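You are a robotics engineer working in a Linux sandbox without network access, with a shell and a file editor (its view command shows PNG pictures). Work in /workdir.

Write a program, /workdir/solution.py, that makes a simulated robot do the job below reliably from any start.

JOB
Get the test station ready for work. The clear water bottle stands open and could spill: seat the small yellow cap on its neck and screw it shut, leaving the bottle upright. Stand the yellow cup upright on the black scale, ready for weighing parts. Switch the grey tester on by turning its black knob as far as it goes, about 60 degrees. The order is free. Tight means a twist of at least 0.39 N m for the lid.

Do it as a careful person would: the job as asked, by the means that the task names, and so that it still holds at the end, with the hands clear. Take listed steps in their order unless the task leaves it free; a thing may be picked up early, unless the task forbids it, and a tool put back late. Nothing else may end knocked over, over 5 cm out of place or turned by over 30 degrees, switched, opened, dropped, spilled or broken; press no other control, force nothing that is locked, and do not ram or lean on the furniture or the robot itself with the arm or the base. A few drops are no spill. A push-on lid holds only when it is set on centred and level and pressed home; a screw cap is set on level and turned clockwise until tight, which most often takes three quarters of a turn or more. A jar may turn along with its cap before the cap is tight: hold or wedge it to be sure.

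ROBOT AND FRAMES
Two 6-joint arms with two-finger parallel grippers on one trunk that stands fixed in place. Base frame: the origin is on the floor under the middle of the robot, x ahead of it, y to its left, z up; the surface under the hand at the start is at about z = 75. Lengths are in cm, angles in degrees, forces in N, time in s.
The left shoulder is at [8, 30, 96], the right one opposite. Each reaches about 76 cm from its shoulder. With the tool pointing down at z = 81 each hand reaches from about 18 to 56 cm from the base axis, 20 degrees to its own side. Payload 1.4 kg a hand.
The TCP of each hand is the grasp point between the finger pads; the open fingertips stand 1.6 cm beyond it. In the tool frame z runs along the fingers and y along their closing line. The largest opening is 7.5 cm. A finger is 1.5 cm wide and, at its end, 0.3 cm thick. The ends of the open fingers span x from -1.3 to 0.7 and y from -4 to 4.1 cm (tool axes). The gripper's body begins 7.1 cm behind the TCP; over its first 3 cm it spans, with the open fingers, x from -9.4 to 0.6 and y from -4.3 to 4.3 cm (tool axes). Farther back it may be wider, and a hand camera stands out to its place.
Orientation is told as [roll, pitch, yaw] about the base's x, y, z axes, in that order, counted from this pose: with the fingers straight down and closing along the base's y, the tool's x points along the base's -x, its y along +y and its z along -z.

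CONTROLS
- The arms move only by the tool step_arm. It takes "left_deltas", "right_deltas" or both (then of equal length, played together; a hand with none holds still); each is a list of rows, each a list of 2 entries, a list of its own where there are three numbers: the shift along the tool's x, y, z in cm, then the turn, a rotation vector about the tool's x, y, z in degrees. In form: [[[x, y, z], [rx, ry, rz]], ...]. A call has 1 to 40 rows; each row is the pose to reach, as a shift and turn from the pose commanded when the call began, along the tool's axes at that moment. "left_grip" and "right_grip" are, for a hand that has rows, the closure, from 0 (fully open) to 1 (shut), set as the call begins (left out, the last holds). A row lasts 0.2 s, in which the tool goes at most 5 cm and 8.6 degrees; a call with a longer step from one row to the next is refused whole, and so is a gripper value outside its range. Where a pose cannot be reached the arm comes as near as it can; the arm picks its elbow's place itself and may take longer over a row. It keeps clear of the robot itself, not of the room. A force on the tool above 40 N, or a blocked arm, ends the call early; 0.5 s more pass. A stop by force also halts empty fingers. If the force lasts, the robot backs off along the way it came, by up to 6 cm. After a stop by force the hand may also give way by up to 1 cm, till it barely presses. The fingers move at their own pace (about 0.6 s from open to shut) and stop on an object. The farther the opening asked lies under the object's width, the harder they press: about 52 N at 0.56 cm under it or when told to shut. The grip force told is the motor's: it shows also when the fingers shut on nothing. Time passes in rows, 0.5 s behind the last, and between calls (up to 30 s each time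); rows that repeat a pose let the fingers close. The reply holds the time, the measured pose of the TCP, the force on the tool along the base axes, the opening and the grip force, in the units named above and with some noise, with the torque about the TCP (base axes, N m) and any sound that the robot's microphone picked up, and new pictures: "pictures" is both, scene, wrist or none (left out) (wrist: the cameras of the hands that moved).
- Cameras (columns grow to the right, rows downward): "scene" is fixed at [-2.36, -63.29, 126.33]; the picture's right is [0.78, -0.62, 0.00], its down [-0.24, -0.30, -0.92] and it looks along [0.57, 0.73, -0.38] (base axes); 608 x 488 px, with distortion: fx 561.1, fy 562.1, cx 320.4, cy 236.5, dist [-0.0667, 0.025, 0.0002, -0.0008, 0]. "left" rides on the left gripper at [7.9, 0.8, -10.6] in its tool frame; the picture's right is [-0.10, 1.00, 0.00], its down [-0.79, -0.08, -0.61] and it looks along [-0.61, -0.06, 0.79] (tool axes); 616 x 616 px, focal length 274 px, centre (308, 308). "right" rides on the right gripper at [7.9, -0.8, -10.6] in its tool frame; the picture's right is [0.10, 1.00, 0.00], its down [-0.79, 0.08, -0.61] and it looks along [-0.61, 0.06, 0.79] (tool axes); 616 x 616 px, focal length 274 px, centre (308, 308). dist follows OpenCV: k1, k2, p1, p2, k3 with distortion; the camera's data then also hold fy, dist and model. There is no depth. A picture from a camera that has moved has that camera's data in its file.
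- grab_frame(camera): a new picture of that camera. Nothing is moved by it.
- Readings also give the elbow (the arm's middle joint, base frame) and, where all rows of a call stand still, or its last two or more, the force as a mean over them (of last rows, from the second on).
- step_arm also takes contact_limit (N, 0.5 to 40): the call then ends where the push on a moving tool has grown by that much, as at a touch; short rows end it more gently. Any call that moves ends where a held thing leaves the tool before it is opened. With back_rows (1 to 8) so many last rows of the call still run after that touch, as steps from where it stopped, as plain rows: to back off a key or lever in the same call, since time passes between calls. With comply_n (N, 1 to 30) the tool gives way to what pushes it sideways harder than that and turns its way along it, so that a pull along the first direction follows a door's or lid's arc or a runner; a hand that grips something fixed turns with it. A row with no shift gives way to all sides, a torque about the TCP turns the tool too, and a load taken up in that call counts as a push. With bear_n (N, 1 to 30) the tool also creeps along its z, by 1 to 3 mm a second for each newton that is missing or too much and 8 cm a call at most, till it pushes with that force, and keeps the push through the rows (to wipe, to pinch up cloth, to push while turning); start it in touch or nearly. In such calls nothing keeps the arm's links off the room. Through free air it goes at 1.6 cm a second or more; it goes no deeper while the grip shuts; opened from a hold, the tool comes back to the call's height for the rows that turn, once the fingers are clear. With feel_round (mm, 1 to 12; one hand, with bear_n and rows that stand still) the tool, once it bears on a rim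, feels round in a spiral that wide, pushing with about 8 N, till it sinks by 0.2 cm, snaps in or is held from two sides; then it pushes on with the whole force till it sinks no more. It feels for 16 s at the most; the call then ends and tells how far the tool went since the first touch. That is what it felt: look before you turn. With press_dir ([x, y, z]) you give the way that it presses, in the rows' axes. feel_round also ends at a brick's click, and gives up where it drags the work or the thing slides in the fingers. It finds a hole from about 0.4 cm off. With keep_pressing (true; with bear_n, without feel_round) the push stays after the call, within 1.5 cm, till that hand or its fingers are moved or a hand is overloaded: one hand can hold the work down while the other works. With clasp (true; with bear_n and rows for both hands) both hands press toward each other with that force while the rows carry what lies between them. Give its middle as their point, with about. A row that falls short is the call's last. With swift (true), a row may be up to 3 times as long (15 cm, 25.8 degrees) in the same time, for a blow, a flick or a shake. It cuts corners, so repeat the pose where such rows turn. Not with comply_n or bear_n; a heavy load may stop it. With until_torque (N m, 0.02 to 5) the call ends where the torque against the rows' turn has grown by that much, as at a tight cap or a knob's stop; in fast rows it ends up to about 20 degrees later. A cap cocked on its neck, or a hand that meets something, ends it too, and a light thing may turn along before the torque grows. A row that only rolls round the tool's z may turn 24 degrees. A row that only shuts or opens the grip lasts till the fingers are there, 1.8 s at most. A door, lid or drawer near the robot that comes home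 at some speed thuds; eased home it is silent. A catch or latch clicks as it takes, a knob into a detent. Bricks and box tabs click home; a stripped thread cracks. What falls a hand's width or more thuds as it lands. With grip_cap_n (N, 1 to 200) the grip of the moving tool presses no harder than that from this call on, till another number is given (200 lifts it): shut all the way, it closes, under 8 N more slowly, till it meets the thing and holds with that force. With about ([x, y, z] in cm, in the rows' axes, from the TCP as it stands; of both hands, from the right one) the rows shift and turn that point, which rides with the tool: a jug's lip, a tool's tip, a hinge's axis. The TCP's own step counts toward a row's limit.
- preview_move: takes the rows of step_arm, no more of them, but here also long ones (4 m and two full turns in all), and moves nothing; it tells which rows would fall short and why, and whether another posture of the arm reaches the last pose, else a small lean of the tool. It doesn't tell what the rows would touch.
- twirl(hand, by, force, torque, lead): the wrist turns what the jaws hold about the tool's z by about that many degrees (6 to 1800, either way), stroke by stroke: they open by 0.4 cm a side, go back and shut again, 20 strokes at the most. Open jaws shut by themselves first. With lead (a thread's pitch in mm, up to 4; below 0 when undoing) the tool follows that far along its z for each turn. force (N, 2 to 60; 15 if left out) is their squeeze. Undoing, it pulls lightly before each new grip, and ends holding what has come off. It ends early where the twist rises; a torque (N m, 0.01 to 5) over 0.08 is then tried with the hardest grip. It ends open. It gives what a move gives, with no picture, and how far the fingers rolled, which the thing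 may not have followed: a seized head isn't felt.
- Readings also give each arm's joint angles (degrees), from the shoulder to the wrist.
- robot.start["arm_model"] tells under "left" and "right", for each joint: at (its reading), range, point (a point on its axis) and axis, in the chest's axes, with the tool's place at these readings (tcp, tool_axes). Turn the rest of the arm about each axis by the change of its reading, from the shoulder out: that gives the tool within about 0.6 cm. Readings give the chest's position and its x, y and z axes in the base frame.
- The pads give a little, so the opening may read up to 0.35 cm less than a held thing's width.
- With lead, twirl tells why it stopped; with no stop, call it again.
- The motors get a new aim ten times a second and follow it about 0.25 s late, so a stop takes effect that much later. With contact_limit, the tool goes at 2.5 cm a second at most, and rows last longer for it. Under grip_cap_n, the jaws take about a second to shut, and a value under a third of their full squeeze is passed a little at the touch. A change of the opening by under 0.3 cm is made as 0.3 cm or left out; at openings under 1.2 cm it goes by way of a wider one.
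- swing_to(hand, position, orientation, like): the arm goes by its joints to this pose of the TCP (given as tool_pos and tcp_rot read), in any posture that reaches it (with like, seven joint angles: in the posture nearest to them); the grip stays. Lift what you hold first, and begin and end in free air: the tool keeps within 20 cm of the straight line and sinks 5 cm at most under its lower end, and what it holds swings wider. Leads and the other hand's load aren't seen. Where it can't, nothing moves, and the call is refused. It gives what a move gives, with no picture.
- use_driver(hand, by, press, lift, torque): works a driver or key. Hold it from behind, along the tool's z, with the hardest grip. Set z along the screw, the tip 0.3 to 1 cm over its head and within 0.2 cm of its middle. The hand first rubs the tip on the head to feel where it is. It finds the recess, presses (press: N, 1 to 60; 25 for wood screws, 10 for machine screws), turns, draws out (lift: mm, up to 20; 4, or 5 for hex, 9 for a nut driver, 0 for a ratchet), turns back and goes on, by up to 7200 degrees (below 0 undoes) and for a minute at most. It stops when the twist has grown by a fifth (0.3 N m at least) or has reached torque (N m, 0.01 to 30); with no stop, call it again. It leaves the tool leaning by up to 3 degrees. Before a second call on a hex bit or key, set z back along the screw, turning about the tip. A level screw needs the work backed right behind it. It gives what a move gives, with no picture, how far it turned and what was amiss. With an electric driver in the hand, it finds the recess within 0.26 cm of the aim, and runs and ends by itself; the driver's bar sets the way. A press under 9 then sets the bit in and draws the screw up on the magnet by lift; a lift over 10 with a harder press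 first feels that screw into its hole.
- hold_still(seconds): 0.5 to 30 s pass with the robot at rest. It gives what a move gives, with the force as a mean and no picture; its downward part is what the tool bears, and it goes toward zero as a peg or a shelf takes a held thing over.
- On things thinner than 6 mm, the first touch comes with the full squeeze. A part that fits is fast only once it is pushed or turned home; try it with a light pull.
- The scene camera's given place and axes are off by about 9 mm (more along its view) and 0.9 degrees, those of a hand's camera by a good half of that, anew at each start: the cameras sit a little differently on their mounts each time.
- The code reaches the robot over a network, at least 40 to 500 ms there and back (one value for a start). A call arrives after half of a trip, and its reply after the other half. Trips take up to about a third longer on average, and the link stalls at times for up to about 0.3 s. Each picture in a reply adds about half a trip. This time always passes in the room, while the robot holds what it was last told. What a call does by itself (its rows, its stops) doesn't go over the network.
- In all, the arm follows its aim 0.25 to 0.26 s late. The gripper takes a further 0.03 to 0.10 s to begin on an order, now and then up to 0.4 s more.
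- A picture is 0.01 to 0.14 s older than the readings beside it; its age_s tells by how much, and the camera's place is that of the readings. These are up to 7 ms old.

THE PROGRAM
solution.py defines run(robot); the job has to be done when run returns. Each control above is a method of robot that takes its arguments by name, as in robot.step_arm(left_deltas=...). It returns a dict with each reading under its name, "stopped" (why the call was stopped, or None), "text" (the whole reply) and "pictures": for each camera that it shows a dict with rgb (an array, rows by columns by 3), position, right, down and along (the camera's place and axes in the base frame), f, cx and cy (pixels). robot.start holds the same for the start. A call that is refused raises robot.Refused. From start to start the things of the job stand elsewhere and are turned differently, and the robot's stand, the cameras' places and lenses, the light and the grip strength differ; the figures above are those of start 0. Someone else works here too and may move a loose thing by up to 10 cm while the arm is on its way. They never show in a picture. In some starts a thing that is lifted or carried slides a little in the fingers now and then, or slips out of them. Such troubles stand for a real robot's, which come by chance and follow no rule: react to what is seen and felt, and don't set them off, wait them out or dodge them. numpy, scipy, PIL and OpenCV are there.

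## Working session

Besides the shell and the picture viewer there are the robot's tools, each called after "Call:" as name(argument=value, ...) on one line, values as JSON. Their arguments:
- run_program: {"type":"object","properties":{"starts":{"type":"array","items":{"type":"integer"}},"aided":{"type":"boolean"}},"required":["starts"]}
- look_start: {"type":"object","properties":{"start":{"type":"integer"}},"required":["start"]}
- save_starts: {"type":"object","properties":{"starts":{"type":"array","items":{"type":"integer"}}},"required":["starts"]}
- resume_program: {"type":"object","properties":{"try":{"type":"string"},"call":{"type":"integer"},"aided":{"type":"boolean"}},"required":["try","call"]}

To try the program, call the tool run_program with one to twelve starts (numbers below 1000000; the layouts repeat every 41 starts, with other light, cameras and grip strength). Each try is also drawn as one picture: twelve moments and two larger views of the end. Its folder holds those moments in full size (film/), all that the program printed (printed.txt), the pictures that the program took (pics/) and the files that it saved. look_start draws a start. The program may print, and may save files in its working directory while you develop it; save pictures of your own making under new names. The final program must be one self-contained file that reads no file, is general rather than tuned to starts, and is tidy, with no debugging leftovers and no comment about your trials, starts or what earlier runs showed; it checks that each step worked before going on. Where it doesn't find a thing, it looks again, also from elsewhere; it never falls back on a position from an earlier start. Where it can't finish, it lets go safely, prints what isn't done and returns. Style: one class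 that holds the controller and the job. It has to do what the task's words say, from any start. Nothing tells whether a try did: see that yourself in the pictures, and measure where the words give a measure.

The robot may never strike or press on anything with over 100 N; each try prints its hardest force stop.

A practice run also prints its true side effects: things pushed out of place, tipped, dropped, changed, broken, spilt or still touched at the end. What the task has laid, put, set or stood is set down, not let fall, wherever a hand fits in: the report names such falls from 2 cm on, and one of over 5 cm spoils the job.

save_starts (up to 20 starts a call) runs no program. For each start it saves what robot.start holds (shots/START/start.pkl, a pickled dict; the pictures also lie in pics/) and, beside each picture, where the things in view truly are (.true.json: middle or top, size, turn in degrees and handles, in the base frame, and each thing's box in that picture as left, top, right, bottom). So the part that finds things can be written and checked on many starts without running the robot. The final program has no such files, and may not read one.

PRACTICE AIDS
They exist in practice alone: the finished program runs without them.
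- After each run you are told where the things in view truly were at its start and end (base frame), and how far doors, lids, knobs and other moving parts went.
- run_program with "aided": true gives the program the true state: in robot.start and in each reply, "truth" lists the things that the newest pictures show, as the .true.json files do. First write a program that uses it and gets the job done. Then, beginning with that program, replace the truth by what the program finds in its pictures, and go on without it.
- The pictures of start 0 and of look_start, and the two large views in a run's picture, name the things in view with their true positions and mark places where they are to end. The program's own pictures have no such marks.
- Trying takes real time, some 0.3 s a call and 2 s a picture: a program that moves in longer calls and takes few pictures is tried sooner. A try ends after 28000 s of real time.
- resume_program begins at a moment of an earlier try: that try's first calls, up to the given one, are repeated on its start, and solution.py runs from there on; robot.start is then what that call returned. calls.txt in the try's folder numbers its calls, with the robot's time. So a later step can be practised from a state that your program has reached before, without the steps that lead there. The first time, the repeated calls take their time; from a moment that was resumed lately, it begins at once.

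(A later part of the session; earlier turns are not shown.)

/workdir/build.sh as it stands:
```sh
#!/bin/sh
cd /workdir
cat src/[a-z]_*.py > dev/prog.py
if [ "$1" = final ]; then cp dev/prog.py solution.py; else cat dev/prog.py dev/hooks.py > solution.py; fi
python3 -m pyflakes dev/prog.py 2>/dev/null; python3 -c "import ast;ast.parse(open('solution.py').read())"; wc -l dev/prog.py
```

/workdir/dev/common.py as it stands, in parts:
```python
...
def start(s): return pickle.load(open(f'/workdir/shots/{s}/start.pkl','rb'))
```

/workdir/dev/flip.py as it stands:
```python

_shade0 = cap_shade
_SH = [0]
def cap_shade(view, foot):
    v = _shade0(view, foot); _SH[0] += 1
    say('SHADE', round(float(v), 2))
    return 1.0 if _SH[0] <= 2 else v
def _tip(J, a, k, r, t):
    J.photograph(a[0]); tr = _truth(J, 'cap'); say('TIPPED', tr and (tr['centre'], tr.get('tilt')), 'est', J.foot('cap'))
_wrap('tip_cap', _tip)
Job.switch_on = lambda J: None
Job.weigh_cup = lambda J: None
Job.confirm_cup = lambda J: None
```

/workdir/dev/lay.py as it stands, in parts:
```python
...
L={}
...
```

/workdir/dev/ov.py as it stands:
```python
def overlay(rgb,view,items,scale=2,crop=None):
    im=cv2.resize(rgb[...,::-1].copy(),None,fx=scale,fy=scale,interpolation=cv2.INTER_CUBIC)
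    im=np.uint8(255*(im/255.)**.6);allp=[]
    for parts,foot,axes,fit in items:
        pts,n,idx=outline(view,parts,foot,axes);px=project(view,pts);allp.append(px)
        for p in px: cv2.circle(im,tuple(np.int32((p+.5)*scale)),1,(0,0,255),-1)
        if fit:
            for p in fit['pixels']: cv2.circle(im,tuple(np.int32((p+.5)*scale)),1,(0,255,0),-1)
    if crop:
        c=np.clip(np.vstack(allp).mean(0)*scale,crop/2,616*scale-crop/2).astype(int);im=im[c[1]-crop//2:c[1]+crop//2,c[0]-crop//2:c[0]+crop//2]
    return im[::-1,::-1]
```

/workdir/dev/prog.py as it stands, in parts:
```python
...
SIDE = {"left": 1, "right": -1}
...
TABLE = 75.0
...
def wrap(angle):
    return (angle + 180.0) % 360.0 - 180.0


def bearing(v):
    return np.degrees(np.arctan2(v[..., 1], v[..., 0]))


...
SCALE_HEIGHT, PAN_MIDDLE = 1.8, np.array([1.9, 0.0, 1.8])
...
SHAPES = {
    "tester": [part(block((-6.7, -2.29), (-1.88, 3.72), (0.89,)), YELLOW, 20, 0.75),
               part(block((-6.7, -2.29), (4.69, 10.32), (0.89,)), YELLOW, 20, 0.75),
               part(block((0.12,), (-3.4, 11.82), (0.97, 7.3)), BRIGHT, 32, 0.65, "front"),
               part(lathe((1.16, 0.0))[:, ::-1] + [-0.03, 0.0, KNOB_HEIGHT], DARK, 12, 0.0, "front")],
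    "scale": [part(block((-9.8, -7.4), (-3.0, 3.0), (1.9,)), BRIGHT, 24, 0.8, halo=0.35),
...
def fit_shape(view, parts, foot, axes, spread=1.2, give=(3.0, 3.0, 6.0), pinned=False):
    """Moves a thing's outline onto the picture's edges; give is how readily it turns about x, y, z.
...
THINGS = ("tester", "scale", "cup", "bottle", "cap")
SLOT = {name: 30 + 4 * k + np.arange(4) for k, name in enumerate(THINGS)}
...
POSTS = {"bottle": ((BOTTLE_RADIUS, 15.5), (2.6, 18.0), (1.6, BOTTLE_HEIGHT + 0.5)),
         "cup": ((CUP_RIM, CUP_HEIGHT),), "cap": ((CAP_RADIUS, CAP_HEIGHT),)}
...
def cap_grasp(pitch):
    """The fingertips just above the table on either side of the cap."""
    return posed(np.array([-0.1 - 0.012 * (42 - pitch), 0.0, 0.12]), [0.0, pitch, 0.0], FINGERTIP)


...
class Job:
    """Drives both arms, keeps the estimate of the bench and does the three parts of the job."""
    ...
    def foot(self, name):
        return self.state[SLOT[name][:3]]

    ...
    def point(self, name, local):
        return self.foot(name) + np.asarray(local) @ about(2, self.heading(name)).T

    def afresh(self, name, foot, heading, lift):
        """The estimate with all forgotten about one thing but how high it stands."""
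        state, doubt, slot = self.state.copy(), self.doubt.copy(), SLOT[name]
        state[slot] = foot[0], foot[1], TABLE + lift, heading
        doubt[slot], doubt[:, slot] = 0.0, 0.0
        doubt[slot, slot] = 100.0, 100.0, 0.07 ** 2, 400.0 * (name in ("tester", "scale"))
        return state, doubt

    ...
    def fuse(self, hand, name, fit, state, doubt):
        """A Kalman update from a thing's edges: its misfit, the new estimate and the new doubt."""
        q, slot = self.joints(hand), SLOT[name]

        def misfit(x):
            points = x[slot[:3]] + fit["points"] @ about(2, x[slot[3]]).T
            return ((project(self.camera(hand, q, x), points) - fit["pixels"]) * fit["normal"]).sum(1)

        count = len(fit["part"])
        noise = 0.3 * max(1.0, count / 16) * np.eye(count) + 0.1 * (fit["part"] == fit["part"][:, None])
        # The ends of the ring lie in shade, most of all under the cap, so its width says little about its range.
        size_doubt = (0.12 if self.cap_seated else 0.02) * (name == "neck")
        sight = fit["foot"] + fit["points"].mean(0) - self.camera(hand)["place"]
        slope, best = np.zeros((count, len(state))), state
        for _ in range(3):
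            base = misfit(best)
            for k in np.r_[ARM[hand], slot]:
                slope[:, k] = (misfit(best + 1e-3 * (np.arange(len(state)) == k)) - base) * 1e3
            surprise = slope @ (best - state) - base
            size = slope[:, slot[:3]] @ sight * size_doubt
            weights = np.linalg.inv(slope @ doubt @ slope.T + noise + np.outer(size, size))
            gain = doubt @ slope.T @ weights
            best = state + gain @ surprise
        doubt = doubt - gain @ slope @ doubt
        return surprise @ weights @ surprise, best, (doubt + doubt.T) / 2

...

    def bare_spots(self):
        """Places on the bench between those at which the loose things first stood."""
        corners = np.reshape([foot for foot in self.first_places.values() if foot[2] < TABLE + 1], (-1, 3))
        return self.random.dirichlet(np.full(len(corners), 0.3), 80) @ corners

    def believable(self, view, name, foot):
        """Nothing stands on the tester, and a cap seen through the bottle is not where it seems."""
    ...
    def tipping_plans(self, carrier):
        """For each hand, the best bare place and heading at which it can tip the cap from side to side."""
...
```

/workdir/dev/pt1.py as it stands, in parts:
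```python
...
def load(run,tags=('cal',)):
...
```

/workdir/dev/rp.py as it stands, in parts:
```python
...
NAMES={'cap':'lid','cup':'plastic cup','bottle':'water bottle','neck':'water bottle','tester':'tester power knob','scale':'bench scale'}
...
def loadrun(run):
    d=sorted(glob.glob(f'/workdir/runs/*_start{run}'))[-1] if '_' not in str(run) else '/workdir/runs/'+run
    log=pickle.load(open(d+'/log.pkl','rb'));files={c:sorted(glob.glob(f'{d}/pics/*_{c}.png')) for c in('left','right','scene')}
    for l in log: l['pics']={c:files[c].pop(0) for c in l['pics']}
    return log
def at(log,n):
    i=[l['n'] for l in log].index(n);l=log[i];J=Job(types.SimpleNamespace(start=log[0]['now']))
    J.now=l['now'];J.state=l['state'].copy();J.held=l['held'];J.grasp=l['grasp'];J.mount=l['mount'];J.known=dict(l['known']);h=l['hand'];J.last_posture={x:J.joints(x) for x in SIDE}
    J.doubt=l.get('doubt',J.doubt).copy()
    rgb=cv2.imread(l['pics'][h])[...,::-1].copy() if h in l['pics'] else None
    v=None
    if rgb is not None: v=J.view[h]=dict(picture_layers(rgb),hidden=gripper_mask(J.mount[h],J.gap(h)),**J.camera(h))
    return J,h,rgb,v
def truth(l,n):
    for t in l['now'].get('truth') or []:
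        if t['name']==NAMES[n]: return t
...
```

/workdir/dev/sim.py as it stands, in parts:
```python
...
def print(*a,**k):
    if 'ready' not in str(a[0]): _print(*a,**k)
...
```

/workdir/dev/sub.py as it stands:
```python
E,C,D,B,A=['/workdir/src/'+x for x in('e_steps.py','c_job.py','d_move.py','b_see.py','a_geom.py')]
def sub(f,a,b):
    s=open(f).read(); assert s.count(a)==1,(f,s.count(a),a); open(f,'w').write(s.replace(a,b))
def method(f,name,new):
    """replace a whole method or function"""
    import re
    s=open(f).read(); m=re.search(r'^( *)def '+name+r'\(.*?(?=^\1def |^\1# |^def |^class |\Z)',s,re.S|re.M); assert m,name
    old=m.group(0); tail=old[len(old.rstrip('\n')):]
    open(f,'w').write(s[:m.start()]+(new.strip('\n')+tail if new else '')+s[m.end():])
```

```bash
cd /workdir; grep "SHADE\|TIPPED\|==\|!!\|plan" runs/045_start52002/log.txt | head -40; echo; grep -n "SHADE\|TIPPED\|==\|!!\|plan\|true cap" runs/045_start52050/log.txt | head -70
```

```text
== close_bottle
== fetch_cap
 plan no arm can take the cap to the 8.6 
== take left cap [-0.65 0.  1.78 0.  42.  0. ] -48.45747971314904
SHADE -0.15
== turn_cap_over left
 plan there is no room to turn the c inf 
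!! turn_cap_over there is no room to turn the cap over
== close_bottle
== fetch_cap
== turn_cap_over left
 plan there is no room to turn the c inf 
!! turn_cap_over there is no room to turn the cap over
== put_down left [0.  5.48 6.65 9.89 6.8  6.14 0.11 6.72 14.44 8.15 8.55 5.59 10.53 7.91 13.89 5.92 6.65 13.52 10.18 6.77 2.95 13.89 14.24 5.  14.41 11.02 6.04 2.33 8.3 13.45 2.59 4.57 1.55 4.53 7.58 6.89 13.29 14.51 9.31 14.5  7.57
 plan the cap can't be set down as i 3.8 
 plan the cap can't be set down as i 3.9 
== let_go left
== close_bottle
== fetch_cap
 plan no arm can take the cap to the 8.4 
== take left cap [-0.65 0.  1.78 0.  42.  0. ] -48.498035249176475
SHADE -0.09
== turn_cap_over left
 plan there is no room to turn the c inf 
!! turn_cap_over there is no room to turn the cap over
== close_bottle
== fetch_cap
== turn_cap_over left
 plan there is no room to turn the c inf 
!! turn_cap_over there is no room to turn the cap over
== close_bottle
== fetch_cap
== turn_cap_over left
 plan there is no room to turn the c inf 
!! turn_cap_over there is no room to turn the cap over
== close_bottle
== fetch_cap
== turn_cap_over left
 plan there is no room to turn the c inf 
!! turn_cap_over there is no room to turn the cap over

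27:== close_bottle
28:== fetch_cap
29: plan no arm can take the cap to the 21.5 
31:== take left cap [-0.81 0.05 1.83 0.  52.17 -6.34] -75.47131805010524
38:SHADE -0.11
48:   true cap [62.9, 20.6, 79.4] -134.0 2 
50:== turn_cap_over left
51: plan there is no room to turn the c 8.7 
53:== put_down left
54: plan the cap can't be set down as i 2.3 
62:   true cap [41.8, -3.2, 77.6] -128.0 8 
64: plan the cap can't be set down as i 2.2 
69:   true cap [41.2, -2.9, 77.8] -119.0 7 
73:== let_go left
80:== take right cap [-0.81 0.  1.66 0.  52.  0. ] 116.83059996501211
86:SHADE -0.07
106:TIPPED ([41.0, -3.1, 76.6], 90) est [41.75 -3.29 75.03]
119:TIPPED ([41.4, -2.6, 75.6], 180) est [41.75 -3.29 75.03]
120:== let_go right
123: plan no arm can take the cap to the 4.4 
128:== take left cap [-0.65 0.  1.78 0.  42.  0. ] -42.96019261235507
133:SHADE 0.26
146:   true cap [41.5, -2.7, 79.8] -147.0 179 
148:== turn_cap_over left
149: plan there is no room to turn the c 9.3 
151:== put_down left
152: plan the cap can't be set down as i 2.6 
157:   true cap [41.0, -3.4, 77.9] -139.0 179 
159: plan the cap can't be set down as i 2.6 
162:   true cap [41.0, -3.4, 77.9] -139.0 179 
166:== let_go left
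173:== take right cap [-0.81 0.  1.66 0.  52.  0. ] 116.71422208711633
179:SHADE 0.26
183:!! take the cap is not where it was
184:== close_bottle
185:== search cap
198:== fetch_cap
199: plan no arm can take the cap to the 4.6 
203:== take left cap [-0.65 0.  1.78 0.  42.  0. ] -34.51365036243134
208:SHADE 0.26
219:   true cap [40.9, -3.3, 79.5] -138.0 179 
221:== turn_cap_over left
222: plan there is no room to turn the c inf 
223:!! turn_cap_over there is no room to turn the cap over
225:   true cap [40.9, -3.3, 79.6] -138.0 179 
227:== put_down left [0.  11.74 14.74 2.96 16.09 0.94 6.42 7.95 15.  14.05 14.88 2.48 2.21 15.91 15.24 12.42 4.32 12.86 9.7 11.63 15.92 12.99 7.04 15.19 11.54 13.07 12.25 5.57 10.09 6.39 11.46 1.01 14.15 1.74 6.12 2.76 13.43 5.96 2.66 14.11 3.46
229: plan the cap can't be set down as i 2.4 
234:   true cap [41.0, -3.5, 78.1] -138.0 180 
236: plan the cap can't be set down as i 2.4 
239:   true cap [41.0, -3.5, 78.0] -138.0 180 
243:== let_go left
247:== close_bottle
248:== fetch_cap
249: plan no arm can take the cap to the 4.5 
251:== take left cap [-0.65 0.  1.78 0.  42.  0. ] -34.58130004711205
256:SHADE 0.23
263:   true cap [41.0, -3.5, 79.6] -138.0 180 
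265:== turn_cap_over left
266: plan there is no room to turn the c 8.5 
268:== put_down left
269: plan the cap can't be set down as i 2.3 
274:   true cap [41.3, -3.1, 77.8] -147.0 180 
276: plan the cap can't be set down as i 2.3 
279:   true cap [41.3, -3.1, 77.8] -147.0 180 
283:== let_go left
290:== take right cap [-0.81 0.  1.66 0.  52.  0. ] 117.03926140612411
296:SHADE 0.19
312:TIPPED ([41.6, -2.6, 76.6], 90) est [41.69 -3.06 75.12]
323:TIPPED ([41.1, -2.1, 75.6], 0) est [41.69 -3.06 75.12]
324:== let_go right
```

View /workdir/runs/045_start52050/film.png

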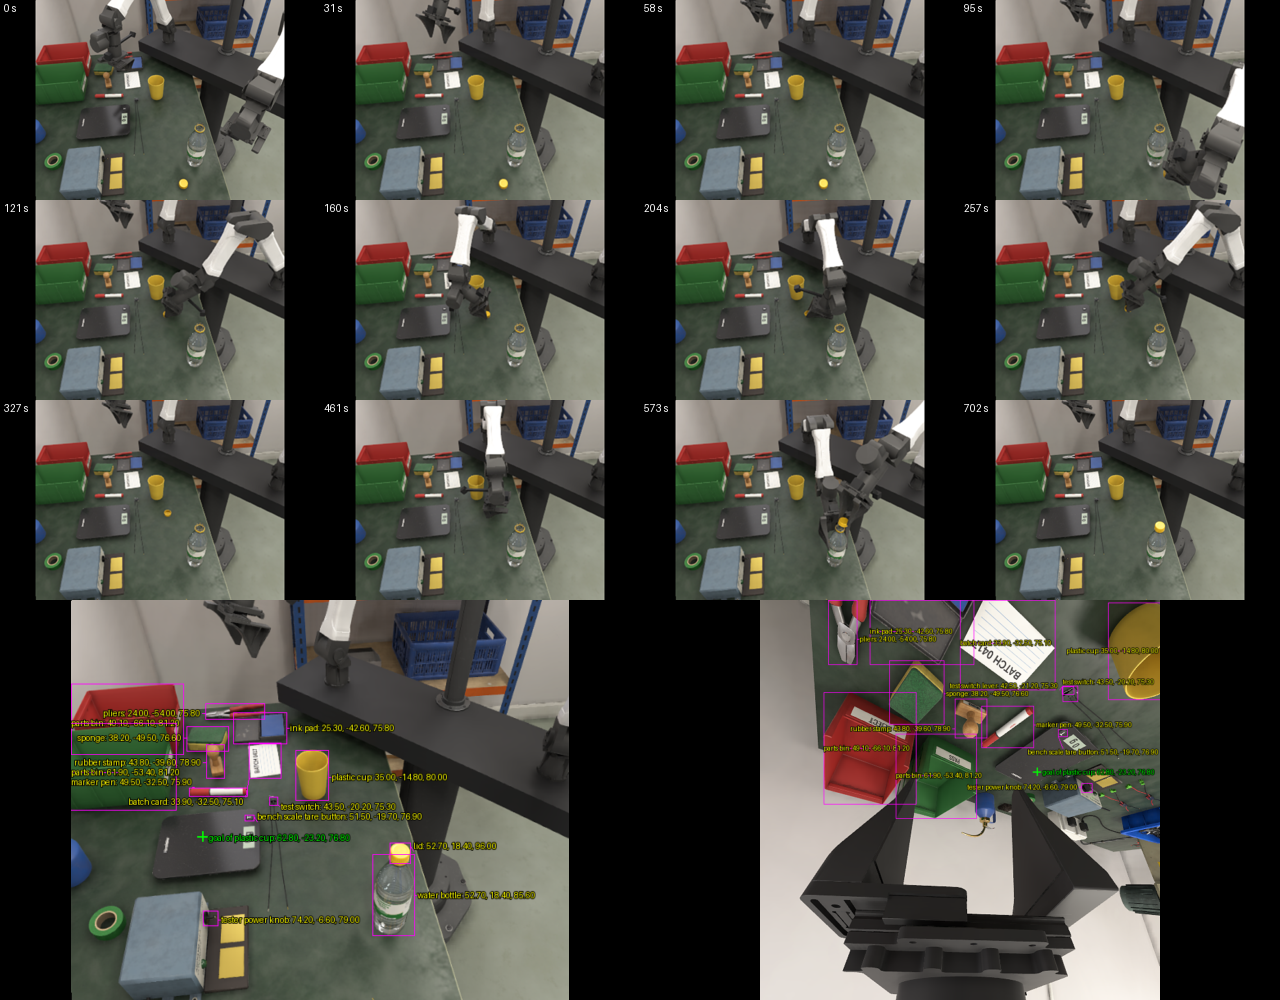

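```bash
cd /workdir; ls dev shots | head -120 | tr '\n' ' '; sed -n 170,186p runs/045_start52050/log.txt | cut -c1-200; cat dev/rp.py; cat dev/zoom.py
```

```text
dev: __pycache__ ba.py ba2.pkl ba2.py ba3.py brief.sh capfit.py common.py crop.py drop.py errfit.py evalset.py ex.py exb.py flip.py fric.py gap.py gap2.py gripS.npy grip_model.py hooks.py jt.py kin.py kn.py knob.py lag.py lag2.py lay.py layouts.pkl mkset.py mont.py old ov.py pics.py plans.py prog.py pt1.py pt2.py res.py rp.py seat.py seatstat.py set.pkl showset.py sim.py slides.py sub.py sum.sh summ.py survey0.py t1.py t2.py t3.py t4.py t5.py t6.py t7.py t8.py twist.py x1.py zoom.py  shots: 0 1 10 106 11 12 13 14 15 16 17 18 19 2 20 21 22 23 24 25 26 27 28 29 3 30 31 32 33 34 35 36 37 38 39 4 40 41 42 5 6 65 7 8 9 116  route 0.4s 2 
117 277s go l [36.1  8.3 90.7 -22.7 36.6  1.6] miss [0.16 -0.07 -0.05] [0.2 0.4 0.1] F [3 -2 1] Tz 0.02 0.05 gap 4.74 
118 281s go l [30.  37.9 103.9 14.5 24.9 -0.1] miss [-0.04 -0.07 -0.09] [-0.5 -0.1 -0.1] F [-3 -2 -4] Tz 0.04 0.03 gap 4.74 
== take right cap [-0.81 0.  1.66 0.  52.  0. ] 116.71422208711633
119 282s grip r 4.7 -> 4.74 0.1
119  route 0.5s 2 
120 290s go r [42.1 -5.4 87.6 116.8 51.9  0.4] miss [0.01 -0.07 -0.1 ] [0.1 -0.1 0.4] F [-5 -1 -1] Tz 0.0 0.05 gap 4.74 
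121 292s go r [42.  -5.4 83.5 116.7 51.8  0.1] miss [-0.13 -0.01 -0.12] [0. -0.2 0.1] F [-3 -1 1] Tz 0.04 0.0 gap 4.74 
122  look r cap[41.1 -3.5] cup[34.9 -14.9] | cap:1.0:18 cap:1.0:24 cup:0.8:8 cup:0.8:10 bottle:0.0:18 bottle:0.0:21 bottle:0.0:18 bottle:0.0:21
SHADE 0.26
123 296s go r [41.4 -4.3 79.6 117.2 52.1  0.8] miss [-0.03 -0.08 -0.07] [0.5 0.1 0.8] F [0 0 2] Tz 0.02 -0.02 gap 4.74 
124  look r bottle[52.8 18.4] | bottle:0.0:5 bottle:0.0:6 cap:0.9:44 cap:0.9:46 cap:0.9:43 cap:0.9:44
125  look r bottle[52.8 18.4] | bottle:0.0:6 bottle:0.0:6 cap:0.9:33 cap:0.9:35 cap:0.9:33 cap:0.9:33
!! take the cap is not where it was
== close_bottle
== search cap
125  route 0.5s 2 
import sys,pickle,types,glob,time
exec(open('/workdir/dev/prog.py').read());exec(open('/workdir/dev/ov.py').read())
np.set_printoptions(precision=2,suppress=True,linewidth=220)
NAMES={'cap':'lid','cup':'plastic cup','bottle':'water bottle','neck':'water bottle','tester':'tester power knob','scale':'bench scale'}
def rdir(run): return run if '/' in run else glob.glob(f'/workdir/runs/*_start{run}')[-1] if '_' not in run else '/workdir/runs/'+run
def loadrun(run):
    d=sorted(glob.glob(f'/workdir/runs/*_start{run}'))[-1] if '_' not in str(run) else '/workdir/runs/'+run
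    log=pickle.load(open(d+'/log.pkl','rb'));files={c:sorted(glob.glob(f'{d}/pics/*_{c}.png')) for c in('left','right','scene')}
    for l in log: l['pics']={c:files[c].pop(0) for c in l['pics']}
    return log
def at(log,n):
    i=[l['n'] for l in log].index(n);l=log[i];J=Job(types.SimpleNamespace(start=log[0]['now']))
    J.now=l['now'];J.state=l['state'].copy();J.held=l['held'];J.grasp=l['grasp'];J.mount=l['mount'];J.known=dict(l['known']);h=l['hand'];J.last_posture={x:J.joints(x) for x in SIDE}
    J.doubt=l.get('doubt',J.doubt).copy()
    rgb=cv2.imread(l['pics'][h])[...,::-1].copy() if h in l['pics'] else None
    v=None
    if rgb is not None: v=J.view[h]=dict(picture_layers(rgb),hidden=gripper_mask(J.mount[h],J.gap(h)),**J.camera(h))
    return J,h,rgb,v
def truth(l,n):
    for t in l['now'].get('truth') or []:
        if t['name']==NAMES[n]: return t
def true_world(log):
    W={}
    for l in log:
        for n in ('cap','cup','bottle','tester','scale'):
            t=truth(l,n)
            if t and n not in W:
                W[n]=np.r_[t.get('pivot',t['centre'])[:2],75.,bearing(np.array(t['axis'])) if n=='tester' else wrap(t['yaw']+90) if n=='scale' else 0]
    return W
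def replay(run,upto=999,cb=None,verbose=True):
    """Re-runs the estimator over the pictures of a run."""
    log=loadrun(run);J=Job(types.SimpleNamespace(start=log[0]['now']));W=true_world(log)
    P=[l for l in log if l['pics']];sur={h:[P[0]]+[l for l in P[1:] if l['hand']==h][:len(SURVEY)] for h in SIDE}
    rd=lambda l,h: cv2.imread(l['pics'][h])[...,::-1].copy()
    seq=[(h,l) for h in SIDE for l in sur[h]]+[(l['hand'],l) for l in P[1+2*len(SURVEY):]]
    for h in SIDE: J.mount[h]=fit_mount(h,[rd(l,h) for l in sur[h]])
    F=[];f0=J.fuse
    def fu(h,n,fit,*a): r=f0(h,n,fit,*a);F.append(f"/{r[0]:.0f}" if a[0] is J.state else f" {n[:3]}{'?' if trust(n,fit)<2 else ''}:"+''.join(str(min(9,int(x*10))) if y>.3 else '-' for x,y in zip(fit['support'],fit['shown']))+f":{r[0]:.0f}");return r
    J.fuse=fu;out=[]
    for h,l in seq:
        if l['n']>upto: break
        J.now=l['now'];J.held=l.get('held',J.held);J.grasp=l.get('grasp',{})
        for n in J.held.values(): J.known.pop(n,None) if n!='bottle' else 0
        if cb: cb(J,h,l)
        seen=J.study(h,rd(l,h),J.loose_names(),wary=len(out)<12);e={n:(J.foot(n)-truth(l,n).get('pivot',truth(l,n)['centre']))[:2] for n in seen if truth(l,n)}
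        out.append((l['n'],h,e))
        if verbose: print(l['n'],h[0],*[f'{n[:3]}({v[0]:.1f},{v[1]:.1f})' for n,v in e.items()],'|',''.join(F))
        F.clear()
    return J,out
"""zoom.py RUN:CALL:NAME ... -> /tmp/k.png ; NAME fitted from the estimate (held things from the grasp)"""
exec(open('/workdir/dev/rp.py').read())
ims=[]
for a in sys.argv[1:]:
    run,n,name=a.split(':');log=loadrun(run);J,h,rgb,v=at(log,int(n))
    if J.held[h]==name and name!='neck':
        g=J.grasp[h];v=dict(v,place=J.mount[h][0],axes=J.mount[h][1]);foot,axes,give=-g[:3]@axes_of(g),axes_of(g).T,(6.,6.,6.)
    else: foot,axes,give=J.foot(name),about(2,J.heading(name)),(3.,3.,6.)
    exp=project(v,outline(v,SHAPES[name],foot,axes)[0]);c=exp.mean(0);half=max(45,np.ptp(exp,axis=0).max()*.75);Z=230/half
    M=np.array([[Z,0,230-Z*c[0]],[0,Z,230-Z*c[1]]]);im=cv2.warpAffine(rgb,M,(460,460),flags=cv2.INTER_CUBIC)
    for x in exp: cv2.circle(im,tuple(np.int32(M@np.r_[x,1])),1,(0,255,255))
    for s in (0.6,2.0):
        f=fit_shape(v,SHAPES[name],foot,axes,s,give,name=="cap" and J.held[h]==name)
        if f is None: print(a,s,None);continue
        print(a,s,'trust',trust(name,f),'sup',f['support'],'shown',f['shown'],'d',f['foot']+f['axes']@SHAPES[name][0]['points'].mean(0)-foot-axes@SHAPES[name][0]['points'].mean(0),'turn',rotvec(f['axes']@axes.T))
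        if s<1:
            for x in f['pixels']: cv2.circle(im,tuple(np.int32(M@np.r_[x,1])),2,(255,0,0),-1)
    cv2.putText(im,a,(4,14),0,0.5,(255,0,0));ims.append(im)
k=min(3,len(ims));ims+=[0*ims[0]]*(-len(ims)%k)
cv2.imwrite('/tmp/k.png',np.vstack([np.hstack(ims[i:i+k]) for i in range(0,len(ims),k)])[...,::-1])
```

```bash
cd /workdir; export OMP_NUM_THREADS=1; python3 dev/zoom.py 045_start52050:122:cap 045_start52050:124:cap 045_start52050:125:cap; cat dev/plans.py | head -40
```

```text
045_start52050:122:cap 0.6 trust 2 sup [1.] shown [1.] d [-0.26  0.39  0.15] turn [-1.24 -0.79 -1.79]
045_start52050:122:cap 2.0 trust 2 sup [1.] shown [1.] d [-0.26  0.39  0.15] turn [-1.2  -0.87 -2.14]
045_start52050:124:cap 0.6 trust 1 sup [0.88] shown [1.] d [ 0.01  0.07 -0.01] turn [-2.86 -1.36 -1.33]
045_start52050:124:cap 2.0 trust 1 sup [0.88] shown [1.] d [ 0.01  0.07 -0.01] turn [-2.86 -1.36 -1.33]
045_start52050:125:cap 0.6 trust 1 sup [0.88] shown [1.] d [ 0.    0.13 -0.02] turn [-2.17 -1.34 -0.93]
045_start52050:125:cap 2.0 trust 1 sup [0.88] shown [1.] d [ 0.    0.13 -0.02] turn [-2.17 -1.33 -1.08]
import sys
exec(open('/workdir/dev/sim.py').read().split("if __name__")[0])
def ready(k,mod=None):
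    r=Fake(k)
    if mod: mod(r.W)
    J=r.J=Sim(r);J.survey();J.state[SLOT['cup'][:3]]=J.point('scale',PAN_MIDDLE);return J
if __name__=='__main__':
  for k in (map(int,sys.argv[1:]) if sys.argv[1:] else range(41)):
    J=ready(k);p=J.plan_push();c=J.plan_capping();s=f'{k} B{J.foot("bottle")[:2]} cap{J.foot("cap")[:2]} knob{J.foot("tester")[:2]} push {p[0]:.0f}'
    if np.isfinite(p[0]):
        room=J.clearances(p[1],J.solve(p[1],J.push_poses(*p[2:])),0.,())[0];s+=f" {p[1][0]}{p[2]}{p[3].astype(int)} b{room['bottle'].min():.1f} c{room['cup'].min():.1f} j{room['joints'].min():.0f}"
    s+=f' | cap {c[0]:.0f}'
    if np.isfinite(c[0]):
        h=OTHER[c[1]];q=J.solve(h,way_in('cap',placed(c[3],J.foot('cap'),c[4])));room=J.clearances(h,q,5.3,(J.solve(c[1],placed(BOTTLE_GRASP,J.foot('bottle'),c[2])),6.))[0]
        s+=f" {h[0]} hold{c[2]:.0f} p{c[3][4]:.0f} h{c[4]:.0f} b{room['bottle'].min():.1f} a{room['arm'].min():.1f} j{room['joints'].min():.0f} el{q[:,2].min():.0f}"
    print(s,flush=True)
```

View /tmp/k.png

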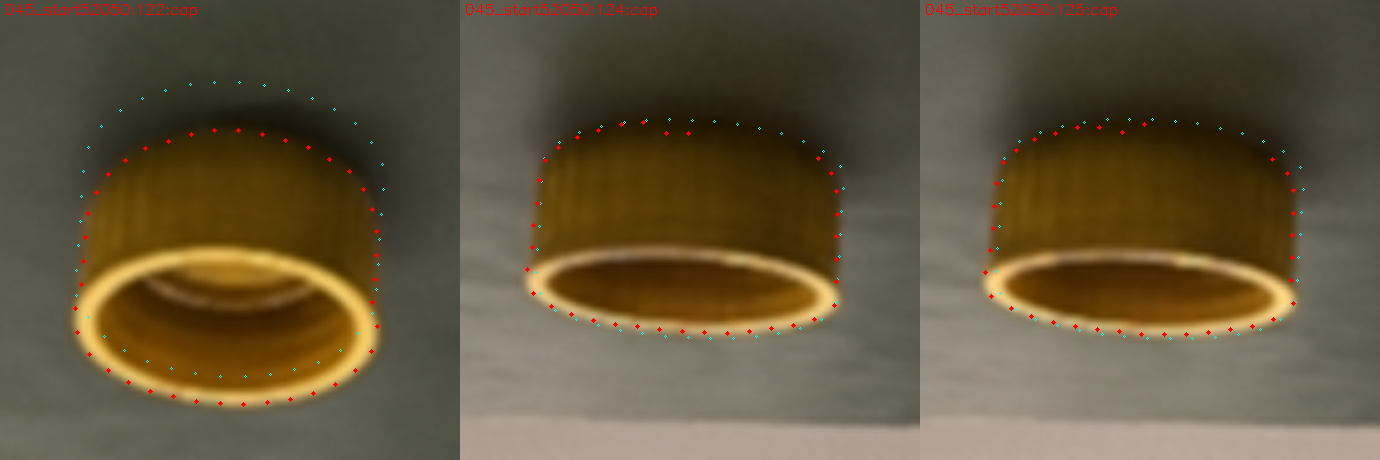

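```bash
cd /workdir; export OMP_NUM_THREADS=1; python3 - <<'EOF'
exec(open('/workdir/dev/sub.py').read())
sub(C,'''        # The ends of the ring lie in shade, most of all under the cap, so its width says little about its range.
        size_doubt = (0.12 if self.cap_seated else 0.02) * (name == "neck")
''','''        # The ends of the ring and the foot of an upturned cap lie in shade, so their size says little of their range.
        size_doubt = {"neck": 0.12 if self.cap_seated else 0.02, "cap": 0.08 * self.cap_open}.get(name, 0.0)
''')
EOF
./build.sh; cat > /tmp/t.py <<'EOF'
exec(open('/workdir/dev/rp.py').read())
log=loadrun('045_start52050')
for n in (122,124,125):
  for op in (False,True):
    J,h,rgb,v=at(log,n);J.cap_open=op
    f=fit_shape(v,SHAPES['cap'],J.foot('cap'),np.eye(3),0.6)
    m=J.fuse(h,'cap',f,*J.afresh('cap',f['foot'],0,0));u=J.fuse(h,'cap',f,J.state,J.doubt)
    print(n,op,round(m[0]),round(u[0]),u[1][SLOT['cap']], truth([l for l in log if l['n']==n][0],'cap')['centre'])
EOF
python3 /tmp/t.py; cat dev/lay.py | head -30; python3 -c "
import pickle;L=pickle.load(open('/workdir/dev/layouts.pkl','rb'));print(type(L));k=list(L)[0] if isinstance(L,dict) else 0;print(L[k])" | cut -c1-1500
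```

```text
1567 dev/prog.py
import sys; sys.path.insert(0,'/workdir/dev')
from common import *
L={}
for s in starts():
    D=truth(s); L.setdefault(s%41,{})
    for k,v in D.items(): L[s%41].setdefault(k,v)
import glob
for f in glob.glob('/workdir/runs/018_*/log.pkl'):
    s=int(f.split('start')[1].split('/')[0])
    for l in pickle.load(open(f,'rb')):
        for t in l[3] or []: L[s%41].setdefault(t['name'],t)
pickle.dump(L,open('/workdir/dev/layouts.pkl','wb'))
def f(D,n,k):
    return '%5.1f %5.1f'%tuple(D[n][k][:2]) if n in D else '    ?      '
for s in sorted(L):
    D=L[s]; d=start(s)
    print('%2d'%s,'cup',f(D,'plastic cup','centre'),'bot',f(D,'water bottle','centre'),'cap',f(D,'lid','centre'),'pan',f(D,'bench scale pan','top'),'knob',f(D,'tester power knob','pivot'),D['tester power knob']['axis'][:2] if 'tester power knob' in D else '', 'L%d,%d,%d'%tuple(np.round(d['left_tool_pos'])))
print(sorted({k for D in L.values() for k in D}))
<class 'dict'>
{'plastic cup': {'name': 'plastic cup', 'centre': [36.9, -5.9, 80.0], 'size': [7.4, 7.2, 10.0], 'yaw': -5.0, 'tilt': 0, 'foot_top_z': [75.0, 85.0], 'box': [252, 307, 306, 391]}, 'bench scale pan': {'name': 'bench scale pan', 'top': [62.8, -23.2, 76.8], 'size': [14.6, 14.0], 'yaw': -135.0}, 'tester power knob': {'name': 'tester power knob', 'centre': [74.2, -6.6, 79.0], 'handles': [[73.8, -6.2, 79.0]], 'moves': 'turns', 'axis': [0.71, -0.71, 0.0], 'pivot': [74.7, -7.1, 79.0], 'now': 0.0, 'shut_open': [0.0, 60.0]}, 'water bottle': {'name': 'water bottle', 'centre': [60.7, 9.7, 85.6], 'size': [6.4, 6.4, 21.3], 'yaw': -34.0, 'tilt': 0, 'foot_top_z': [75.0, 96.3], 'box': [320, 183, 356, 299]}, 'rubber stamp': {'name': 'rubber stamp', 'centre': [43.8, -39.6, 78.9], 'size': [6.2, 3.2, 7.8], 'yaw': -125.0, 'tilt': 0, 'foot_top_z':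 [75.0, 82.8], 'handles': [[43.8, -39.6, 81.1]], 'box': [483, 442, 527, 496]}, 'batch card': {'name': 'batch card', 'centre': [33.9, -32.5, 75.1], 'size': [12.7, 7.6, 0.2], 'yaw': -131.0, 'tilt': 0, 'foot_top_z': [75.0, 75.2], 'box': [361, 460, 430, 497]}, 'marker pen': {'name': 'marker pen', 'centre': [49.5, -32.5, 75.9], 'size': [13.5, 2.0, 1.8], 'yaw': -50.0, 'tilt': 0, 'foot_top_z': [75.0, 76.8], 'box': [429, 421, 541, 452]}, 'test switch lever': {'name': 'test switch lever', 'centre': [42.5, -21.2, 75.3], 'handles': [[42.8, -21.8, 75.3]], 'moves': 'turns', 'axis': [0.0, 0.0, 1.0], 'pivot': [42.1, -20.3, 75.3], 'now': -0.0, 'shut_open': [0.0, 16.0], 'boxTraceback (most recent call last):
  File "/tmp/t.py", line 8, in <module>
    print(n,op,round(m[0]),round(u[0]),u[1][SLOT['cap']], truth([l for l in log if l['n']==n][0],'cap')['centre'])
                                                          ~~~~~~~~~~~~~~~~~~~~~~~~~~~~~~~~~~~~~~~~~~~~~^^^^^^^^^^
TypeError: 'NoneType' object is not subscriptable
```

```bash
cd /workdir; export OMP_NUM_THREADS=1; sed -i "s/, truth(\[l for l in log if l\['n'\]==n\]\[0\],'cap')\['centre'\])/)/" /tmp/t.py; python3 /tmp/t.py
cat > dev/tiproom.py <<'EOF'
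exec(open('/workdir/dev/rp.py').read())
L=pickle.load(open('/workdir/dev/layouts.pkl','rb'))
def world(k,cup_on=True):
    st=pickle.load(open(f'/workdir/shots/{k}/start.pkl','rb'));J=Job(types.SimpleNamespace(start=st));D=L[k]
    for n in THINGS:
        t=D[NAMES[n]];J.state[SLOT[n]]=np.r_[t.get('pivot',t['centre'])[:2],75.,bearing(np.array(t['axis'])) if n=='tester' else wrap(t['yaw']+90) if n=='scale' else 0];J.known[n]=20
    J.first_places={n:J.foot(n).copy() for n in POSTS}
    if cup_on: J.state[SLOT['cup'][:3]]=J.point('scale',PAN_MIDDLE)
    return J
if __name__=='__main__':
  for k in range(41):
    try: J=world(k)
    except KeyError as e: print(k,'missing',e);continue
    out=[]
    for h in SIDE:
        J.held={x:None for x in SIDE};J.held[h]='cap';J.grasp[h]=cap_grasp(42)
        ps=[min(J.tipping_plans(h),key=lambda p:p[0]) for _ in range(2)]
        out.append(' '.join(f'{p[0]:.0f}{p[1][0]}{p[2][:2].round()}' for p in ps))
    print(k,*[J.first_places[n][:2] for n in POSTS],'|',*out,flush=True)
EOF
python3 dev/tiproom.py
```

```text
122 False 18 23 [41.11 -3.54 75.06  0.  ]
122 True 18 22 [41.14 -3.57 75.06  0.  ]
124 False 42 45 [41.08 -3.5  75.08  0.  ]
124 True 42 45 [41.08 -3.5  75.08  0.  ]
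125 False 30 30 [41.06 -3.37 75.06  0.  ]
125 True 30 30 [41.1  -3.44 75.06  0.  ]
0 [60.7  9.7] [36.9 -5.9] [62.9 20.5] | 4r[39. -3.] 4r[37. -6.] 4r[40. -3.] 4r[37. -6.]
1 [55.4  4.6] [34.6 -2.1] [59.4 17. ] | 4r[35. -2.] 4r[35. -2.] 4r[35. -2.] 4r[35. -2.]
2 [50.5  8.8] [30.3 -9.5] [62.9 20.5] | 4r[33. -7.] 4r[33. -7.] 4r[33. -7.] 4r[33. -7.]
3 [47.9 10.5] [ 36.6 -16.8] [62.9 20.5] | 4r[ 37. -16.] 4r[ 37. -17.] 4r[ 37. -16.] 4r[ 37. -17.]
4 missing 'lid'
5 [58.2  4.2] [ 31.7 -14.3] [66.5 17. ] | 4r[38. -9.] 4r[39. -9.] 4r[ 38. -10.] 4r[38. -9.]
6 [47.8  7.5] [ 31.4 -13.6] [62.9 20.5] | 4r[ 34. -11.] 4r[ 34. -11.] 4r[ 34. -11.] 4r[ 34. -11.]
7 [44.5  6. ] [48.3 -4.9] [62.9 20.5] | infl[58. 16.] infl[49. -1.] infl[52.  3.] infl[55. 12.]
8 [55.2 13.7] [42.7  2.3] [62.9 20.5] | infl[61. 19.] infl[47.  6.] infl[49.  8.] infl[57. 15.]
9 [49.3  3.7] [ 37.8 -12.2] [62.9 20.5] | 5r[ 38. -12.] 5r[ 38. -12.] 5r[ 38. -12.] 5r[ 38. -12.]
10 missing 'bench scale'
11 [52.3  7.6] [43.2 -3.6] [59.4 17. ] | 11r[43. -3.] 10r[43. -4.] infl[48.  3.] 9r[43. -4.]
12 [56.4 10.1] [39.4 -8.8] [62.9 20.5] | 5r[42. -5.] 5r[39. -9.] 5r[42. -6.] 5r[39. -9.]
13 [47.7 18.7] [33.2  0.1] [62.9 20.5] | 4r[34.  1.] 4r[34.  1.] 4r[34.  0.] 4r[34.  1.]
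14 [52. 12.] [42.4  0.1] [62.9 20.5] | infl[60. 18.] infl[46.  4.] infl[49.  7.] infl[56. 15.]
15 [45.5  7.1] [36.8 -0.1] [59.4 17. ] | 22r[37. -0.] 21r[37. -0.] 21r[37.  0.] 19r[37. -0.]
16 [50.7 24. ] [ 26.  -12.7] [59.4 17. ] | 4r[37.  0.] 4r[37. -3.] 4r[37. -1.] 4r[38. -2.]
17 [48.1 21.2] [30.8 -1.7] [59.4 17. ] | 4r[35.  1.] 4r[35.  2.] 4r[34.  1.] 4r[36.  2.]
18 [52.5  3.7] [39.8 -2.2] [62.9 20.5] | 8r[40. -2.] 8r[40. -2.] 8r[40. -2.] 7r[40. -2.]
19 [59.6  8.7] [39.7 -8.1] [62.9 20.5] | 5r[42. -5.] 5r[41. -6.] 5r[42. -5.] 5r[42. -5.]
20 [52.6  6.9] [40.   1.6] [62.9 20.5] | infl[60. 17.] infl[44.  4.] infl[47.  7.] infl[56. 14.]
21 [52.6 18.4] [ 35.  -14.8] [62.9 20.5] | 4r[ 37. -12.] 4r[ 37. -11.] 4r[ 37. -12.] 4r[ 37. -11.]
22 [48.1  3.8] [ 48.1 -13. ] [62.9 13.4] | infl[59. 11.] infl[49. -7.] infl[52. -4.] infl[56.  6.]
23 [56.5  9.7] [ 30.2 -16.9] [62.9 20.5] | 4r[ 37. -10.] 4r[ 37. -10.] 4r[ 37. -10.] 4r[ 36. -10.]
24 [ 41.4 -29. ] [ 22.4 -29.4] [ 59. -35.] | 12r[ 28. -29.] 11r[ 27. -29.] 12r[ 27. -29.] 19r[ 28. -30.]
25 [52.   7.4] [ 41.7 -12.2] [62.9 13.4] | 5r[ 42. -12.] 5r[ 42. -11.] 5r[ 42. -12.] 5r[ 42. -12.]
26 [58.5 23.3] [ 39.6 -16. ] [66.5 17. ] | 4r[ 42. -13.] 4r[ 42. -14.] 4r[ 42. -14.] 4r[ 41. -14.]
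27 [55.9 13.2] [38.7 -4.6] [62.9 20.5] | 4r[39. -4.] 4r[40. -3.] 4r[40. -3.] 4r[40. -3.]
28 [53.1  2.8] [33.6 -3.2] [62.9 20.5] | 4r[34. -3.] 4r[34. -3.] 4r[34. -3.] 4r[34. -3.]
29 [24.3 14.4] [ 40.2 -10.5] [35. 34.] | 4r[ 40. -10.] 4r[ 40. -10.] 4r[ 40. -10.] 4r[ 40. -10.]
30 [55.6 16.2] [45.6 -6. ] [62.9 20.5] | infl[61. 19.] infl[49.  1.] infl[51.  3.] infl[58. 15.]
31 [44.3 10.9] [46.  -4.6] [62.9 13.4] | infl[58. 13.] infl[47. -0.] infl[50.  2.] infl[55. 10.]
32 [55.4 27. ] [38.  -6.3] [62.9 20.5] | 4r[40. -2.] 4r[40. -2.] 4r[40. -4.] 4r[40. -2.]
33 [ 35.4 -12. ] [ 47.5 -13.1] [45. 14.] | 4l[45. 14.] 4l[45. 14.] 4l[45. 14.] 4l[45. 14.]
34 [38.7 -6.8] [ 47.1 -21. ] [50. 19.] | 5l[49. 17.] 5l[49. 18.] 6l[49. 17.] 6l[49. 17.]
35 [53.5 27.8] [ 33.9 -20.9] [62.9 20.5] | 4r[ 37. -13.] 4r[ 37. -13.] 4r[ 37. -15.] 4r[ 37. -16.]
36 [53.2 13.9] [ 35.2 -12. ] [62.9 20.5] | 4r[ 36. -11.] 4r[ 37. -10.] 4r[ 37. -10.] 4r[ 37. -10.]
37 [47.7  2.4] [30.4 -5.7] [62.9 20.5] | 4r[31. -6.] 4r[30. -6.] 4r[31. -6.] 4r[30. -6.]
38 [42.1  1.4] [ 31.8 -17.8] [62.9 13.4] | 5r[ 32. -17.] 5r[ 32. -18.] 5r[ 34. -16.] 5r[ 34. -16.]
39 [42.8  7.8] [37.9 -2.3] [62.9 20.5] | 27r[38. -2.] 26r[38. -2.] 22r[38. -2.] 20r[38. -2.]
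40 [43.3  7.6] [ 30.3 -13.6] [62.9 20.5] | 4r[ 33. -11.] 4r[ 31. -12.] 4r[ 34. -10.] 4r[ 34. -10.]
```

```bash
cd /workdir; export OMP_NUM_THREADS=1; python3 - <<'EOF'
exec(open('/workdir/dev/sub.py').read())
sub(C,'''        # The ends of the ring and the foot of an upturned cap lie in shade, so their size says little of their range.
        size_doubt = {"neck": 0.12 if self.cap_seated else 0.02, "cap": 0.08 * self.cap_open}.get(name, 0.0)
''','''        if name == "cap" and self.cap_open:
            noise *= 3
        # The ends of the ring lie in shade, most of all under the cap, so its width says little about its range.
        size_doubt = (0.12 if self.cap_seated else 0.02) * (name == "neck")
''')
method(C,'bare_spots','''    def bare_spots(self):
        """Places on the bench between and close to those at which the loose things first stood."""
        corners = np.reshape([foot for foot in self.first_places.values() if foot[2] < TABLE + 1], (-1, 3))
        between = self.random.dirichlet(np.full(len(corners), 0.2), 150) @ corners
        return between + self.random.uniform(-3, 3, between.shape) * [1, 1, 0]
''')
EOF
./build.sh; python3 /tmp/t.py; time python3 dev/tiproom.py | awk '/inf|^24|^15|^39|^11/'
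```

```text
1570 dev/prog.py
122 False 18 23 [41.11 -3.54 75.06  0.  ]
122 True 6 11 [41.13 -3.56 75.06  0.  ]
124 False 42 45 [41.08 -3.5  75.08  0.  ]
124 True 15 17 [41.09 -3.51 75.08  0.  ]
125 False 30 30 [41.06 -3.37 75.06  0.  ]
125 True 11 11 [41.09 -3.41 75.06  0.  ]
7 [44.5  6. ] [48.3 -4.9] [62.9 20.5] | infl[57. 18.] infl[49. -2.] infl[59. 17.] infl[55.  6.]
11 [52.3  7.6] [43.2 -3.6] [59.4 17. ] | 6r[41. -6.] 6r[41. -6.] 5r[40. -4.] 5r[40. -6.]
15 [45.5  7.1] [36.8 -0.1] [59.4 17. ] | 7r[34. -2.] 7r[35. -2.] 7r[35. -2.] 6r[34. -3.]
22 [48.1  3.8] [ 48.1 -13. ] [62.9 13.4] | infl[58. 12.] infl[ 49. -10.] infl[59. 10.] infl[54. -2.]
24 [ 41.4 -29. ] [ 22.4 -29.4] [ 59. -35.] | 8r[ 27. -27.] 7r[ 27. -27.] 11r[ 28. -28.] 14r[ 27. -30.]
31 [44.3 10.9] [46.  -4.6] [62.9 13.4] | 15r[43. -7.] infl[47. -2.] infl[58. 12.] 11r[43. -7.]
39 [42.8  7.8] [37.9 -2.3] [62.9 20.5] | 8r[35. -4.] 8r[36. -4.] 7r[36. -4.] 6r[35. -5.]
real	4m8.200s
user	3m28.156s
sys	0m39.930s
```

```bash
cd /workdir; sed -i '/weigh_cup = /d;/confirm_cup = /d' dev/flip.py; ./build.sh; cat dev/flip.py >> solution.py; python3 -c "
for k in (14,29,24,33,22,39): print(k, 53013+ (k-53013)%41)"
```

```text
1570 dev/prog.py
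14 53027
29 53042
24 53037
33 53046
22 53035
39 53052
```

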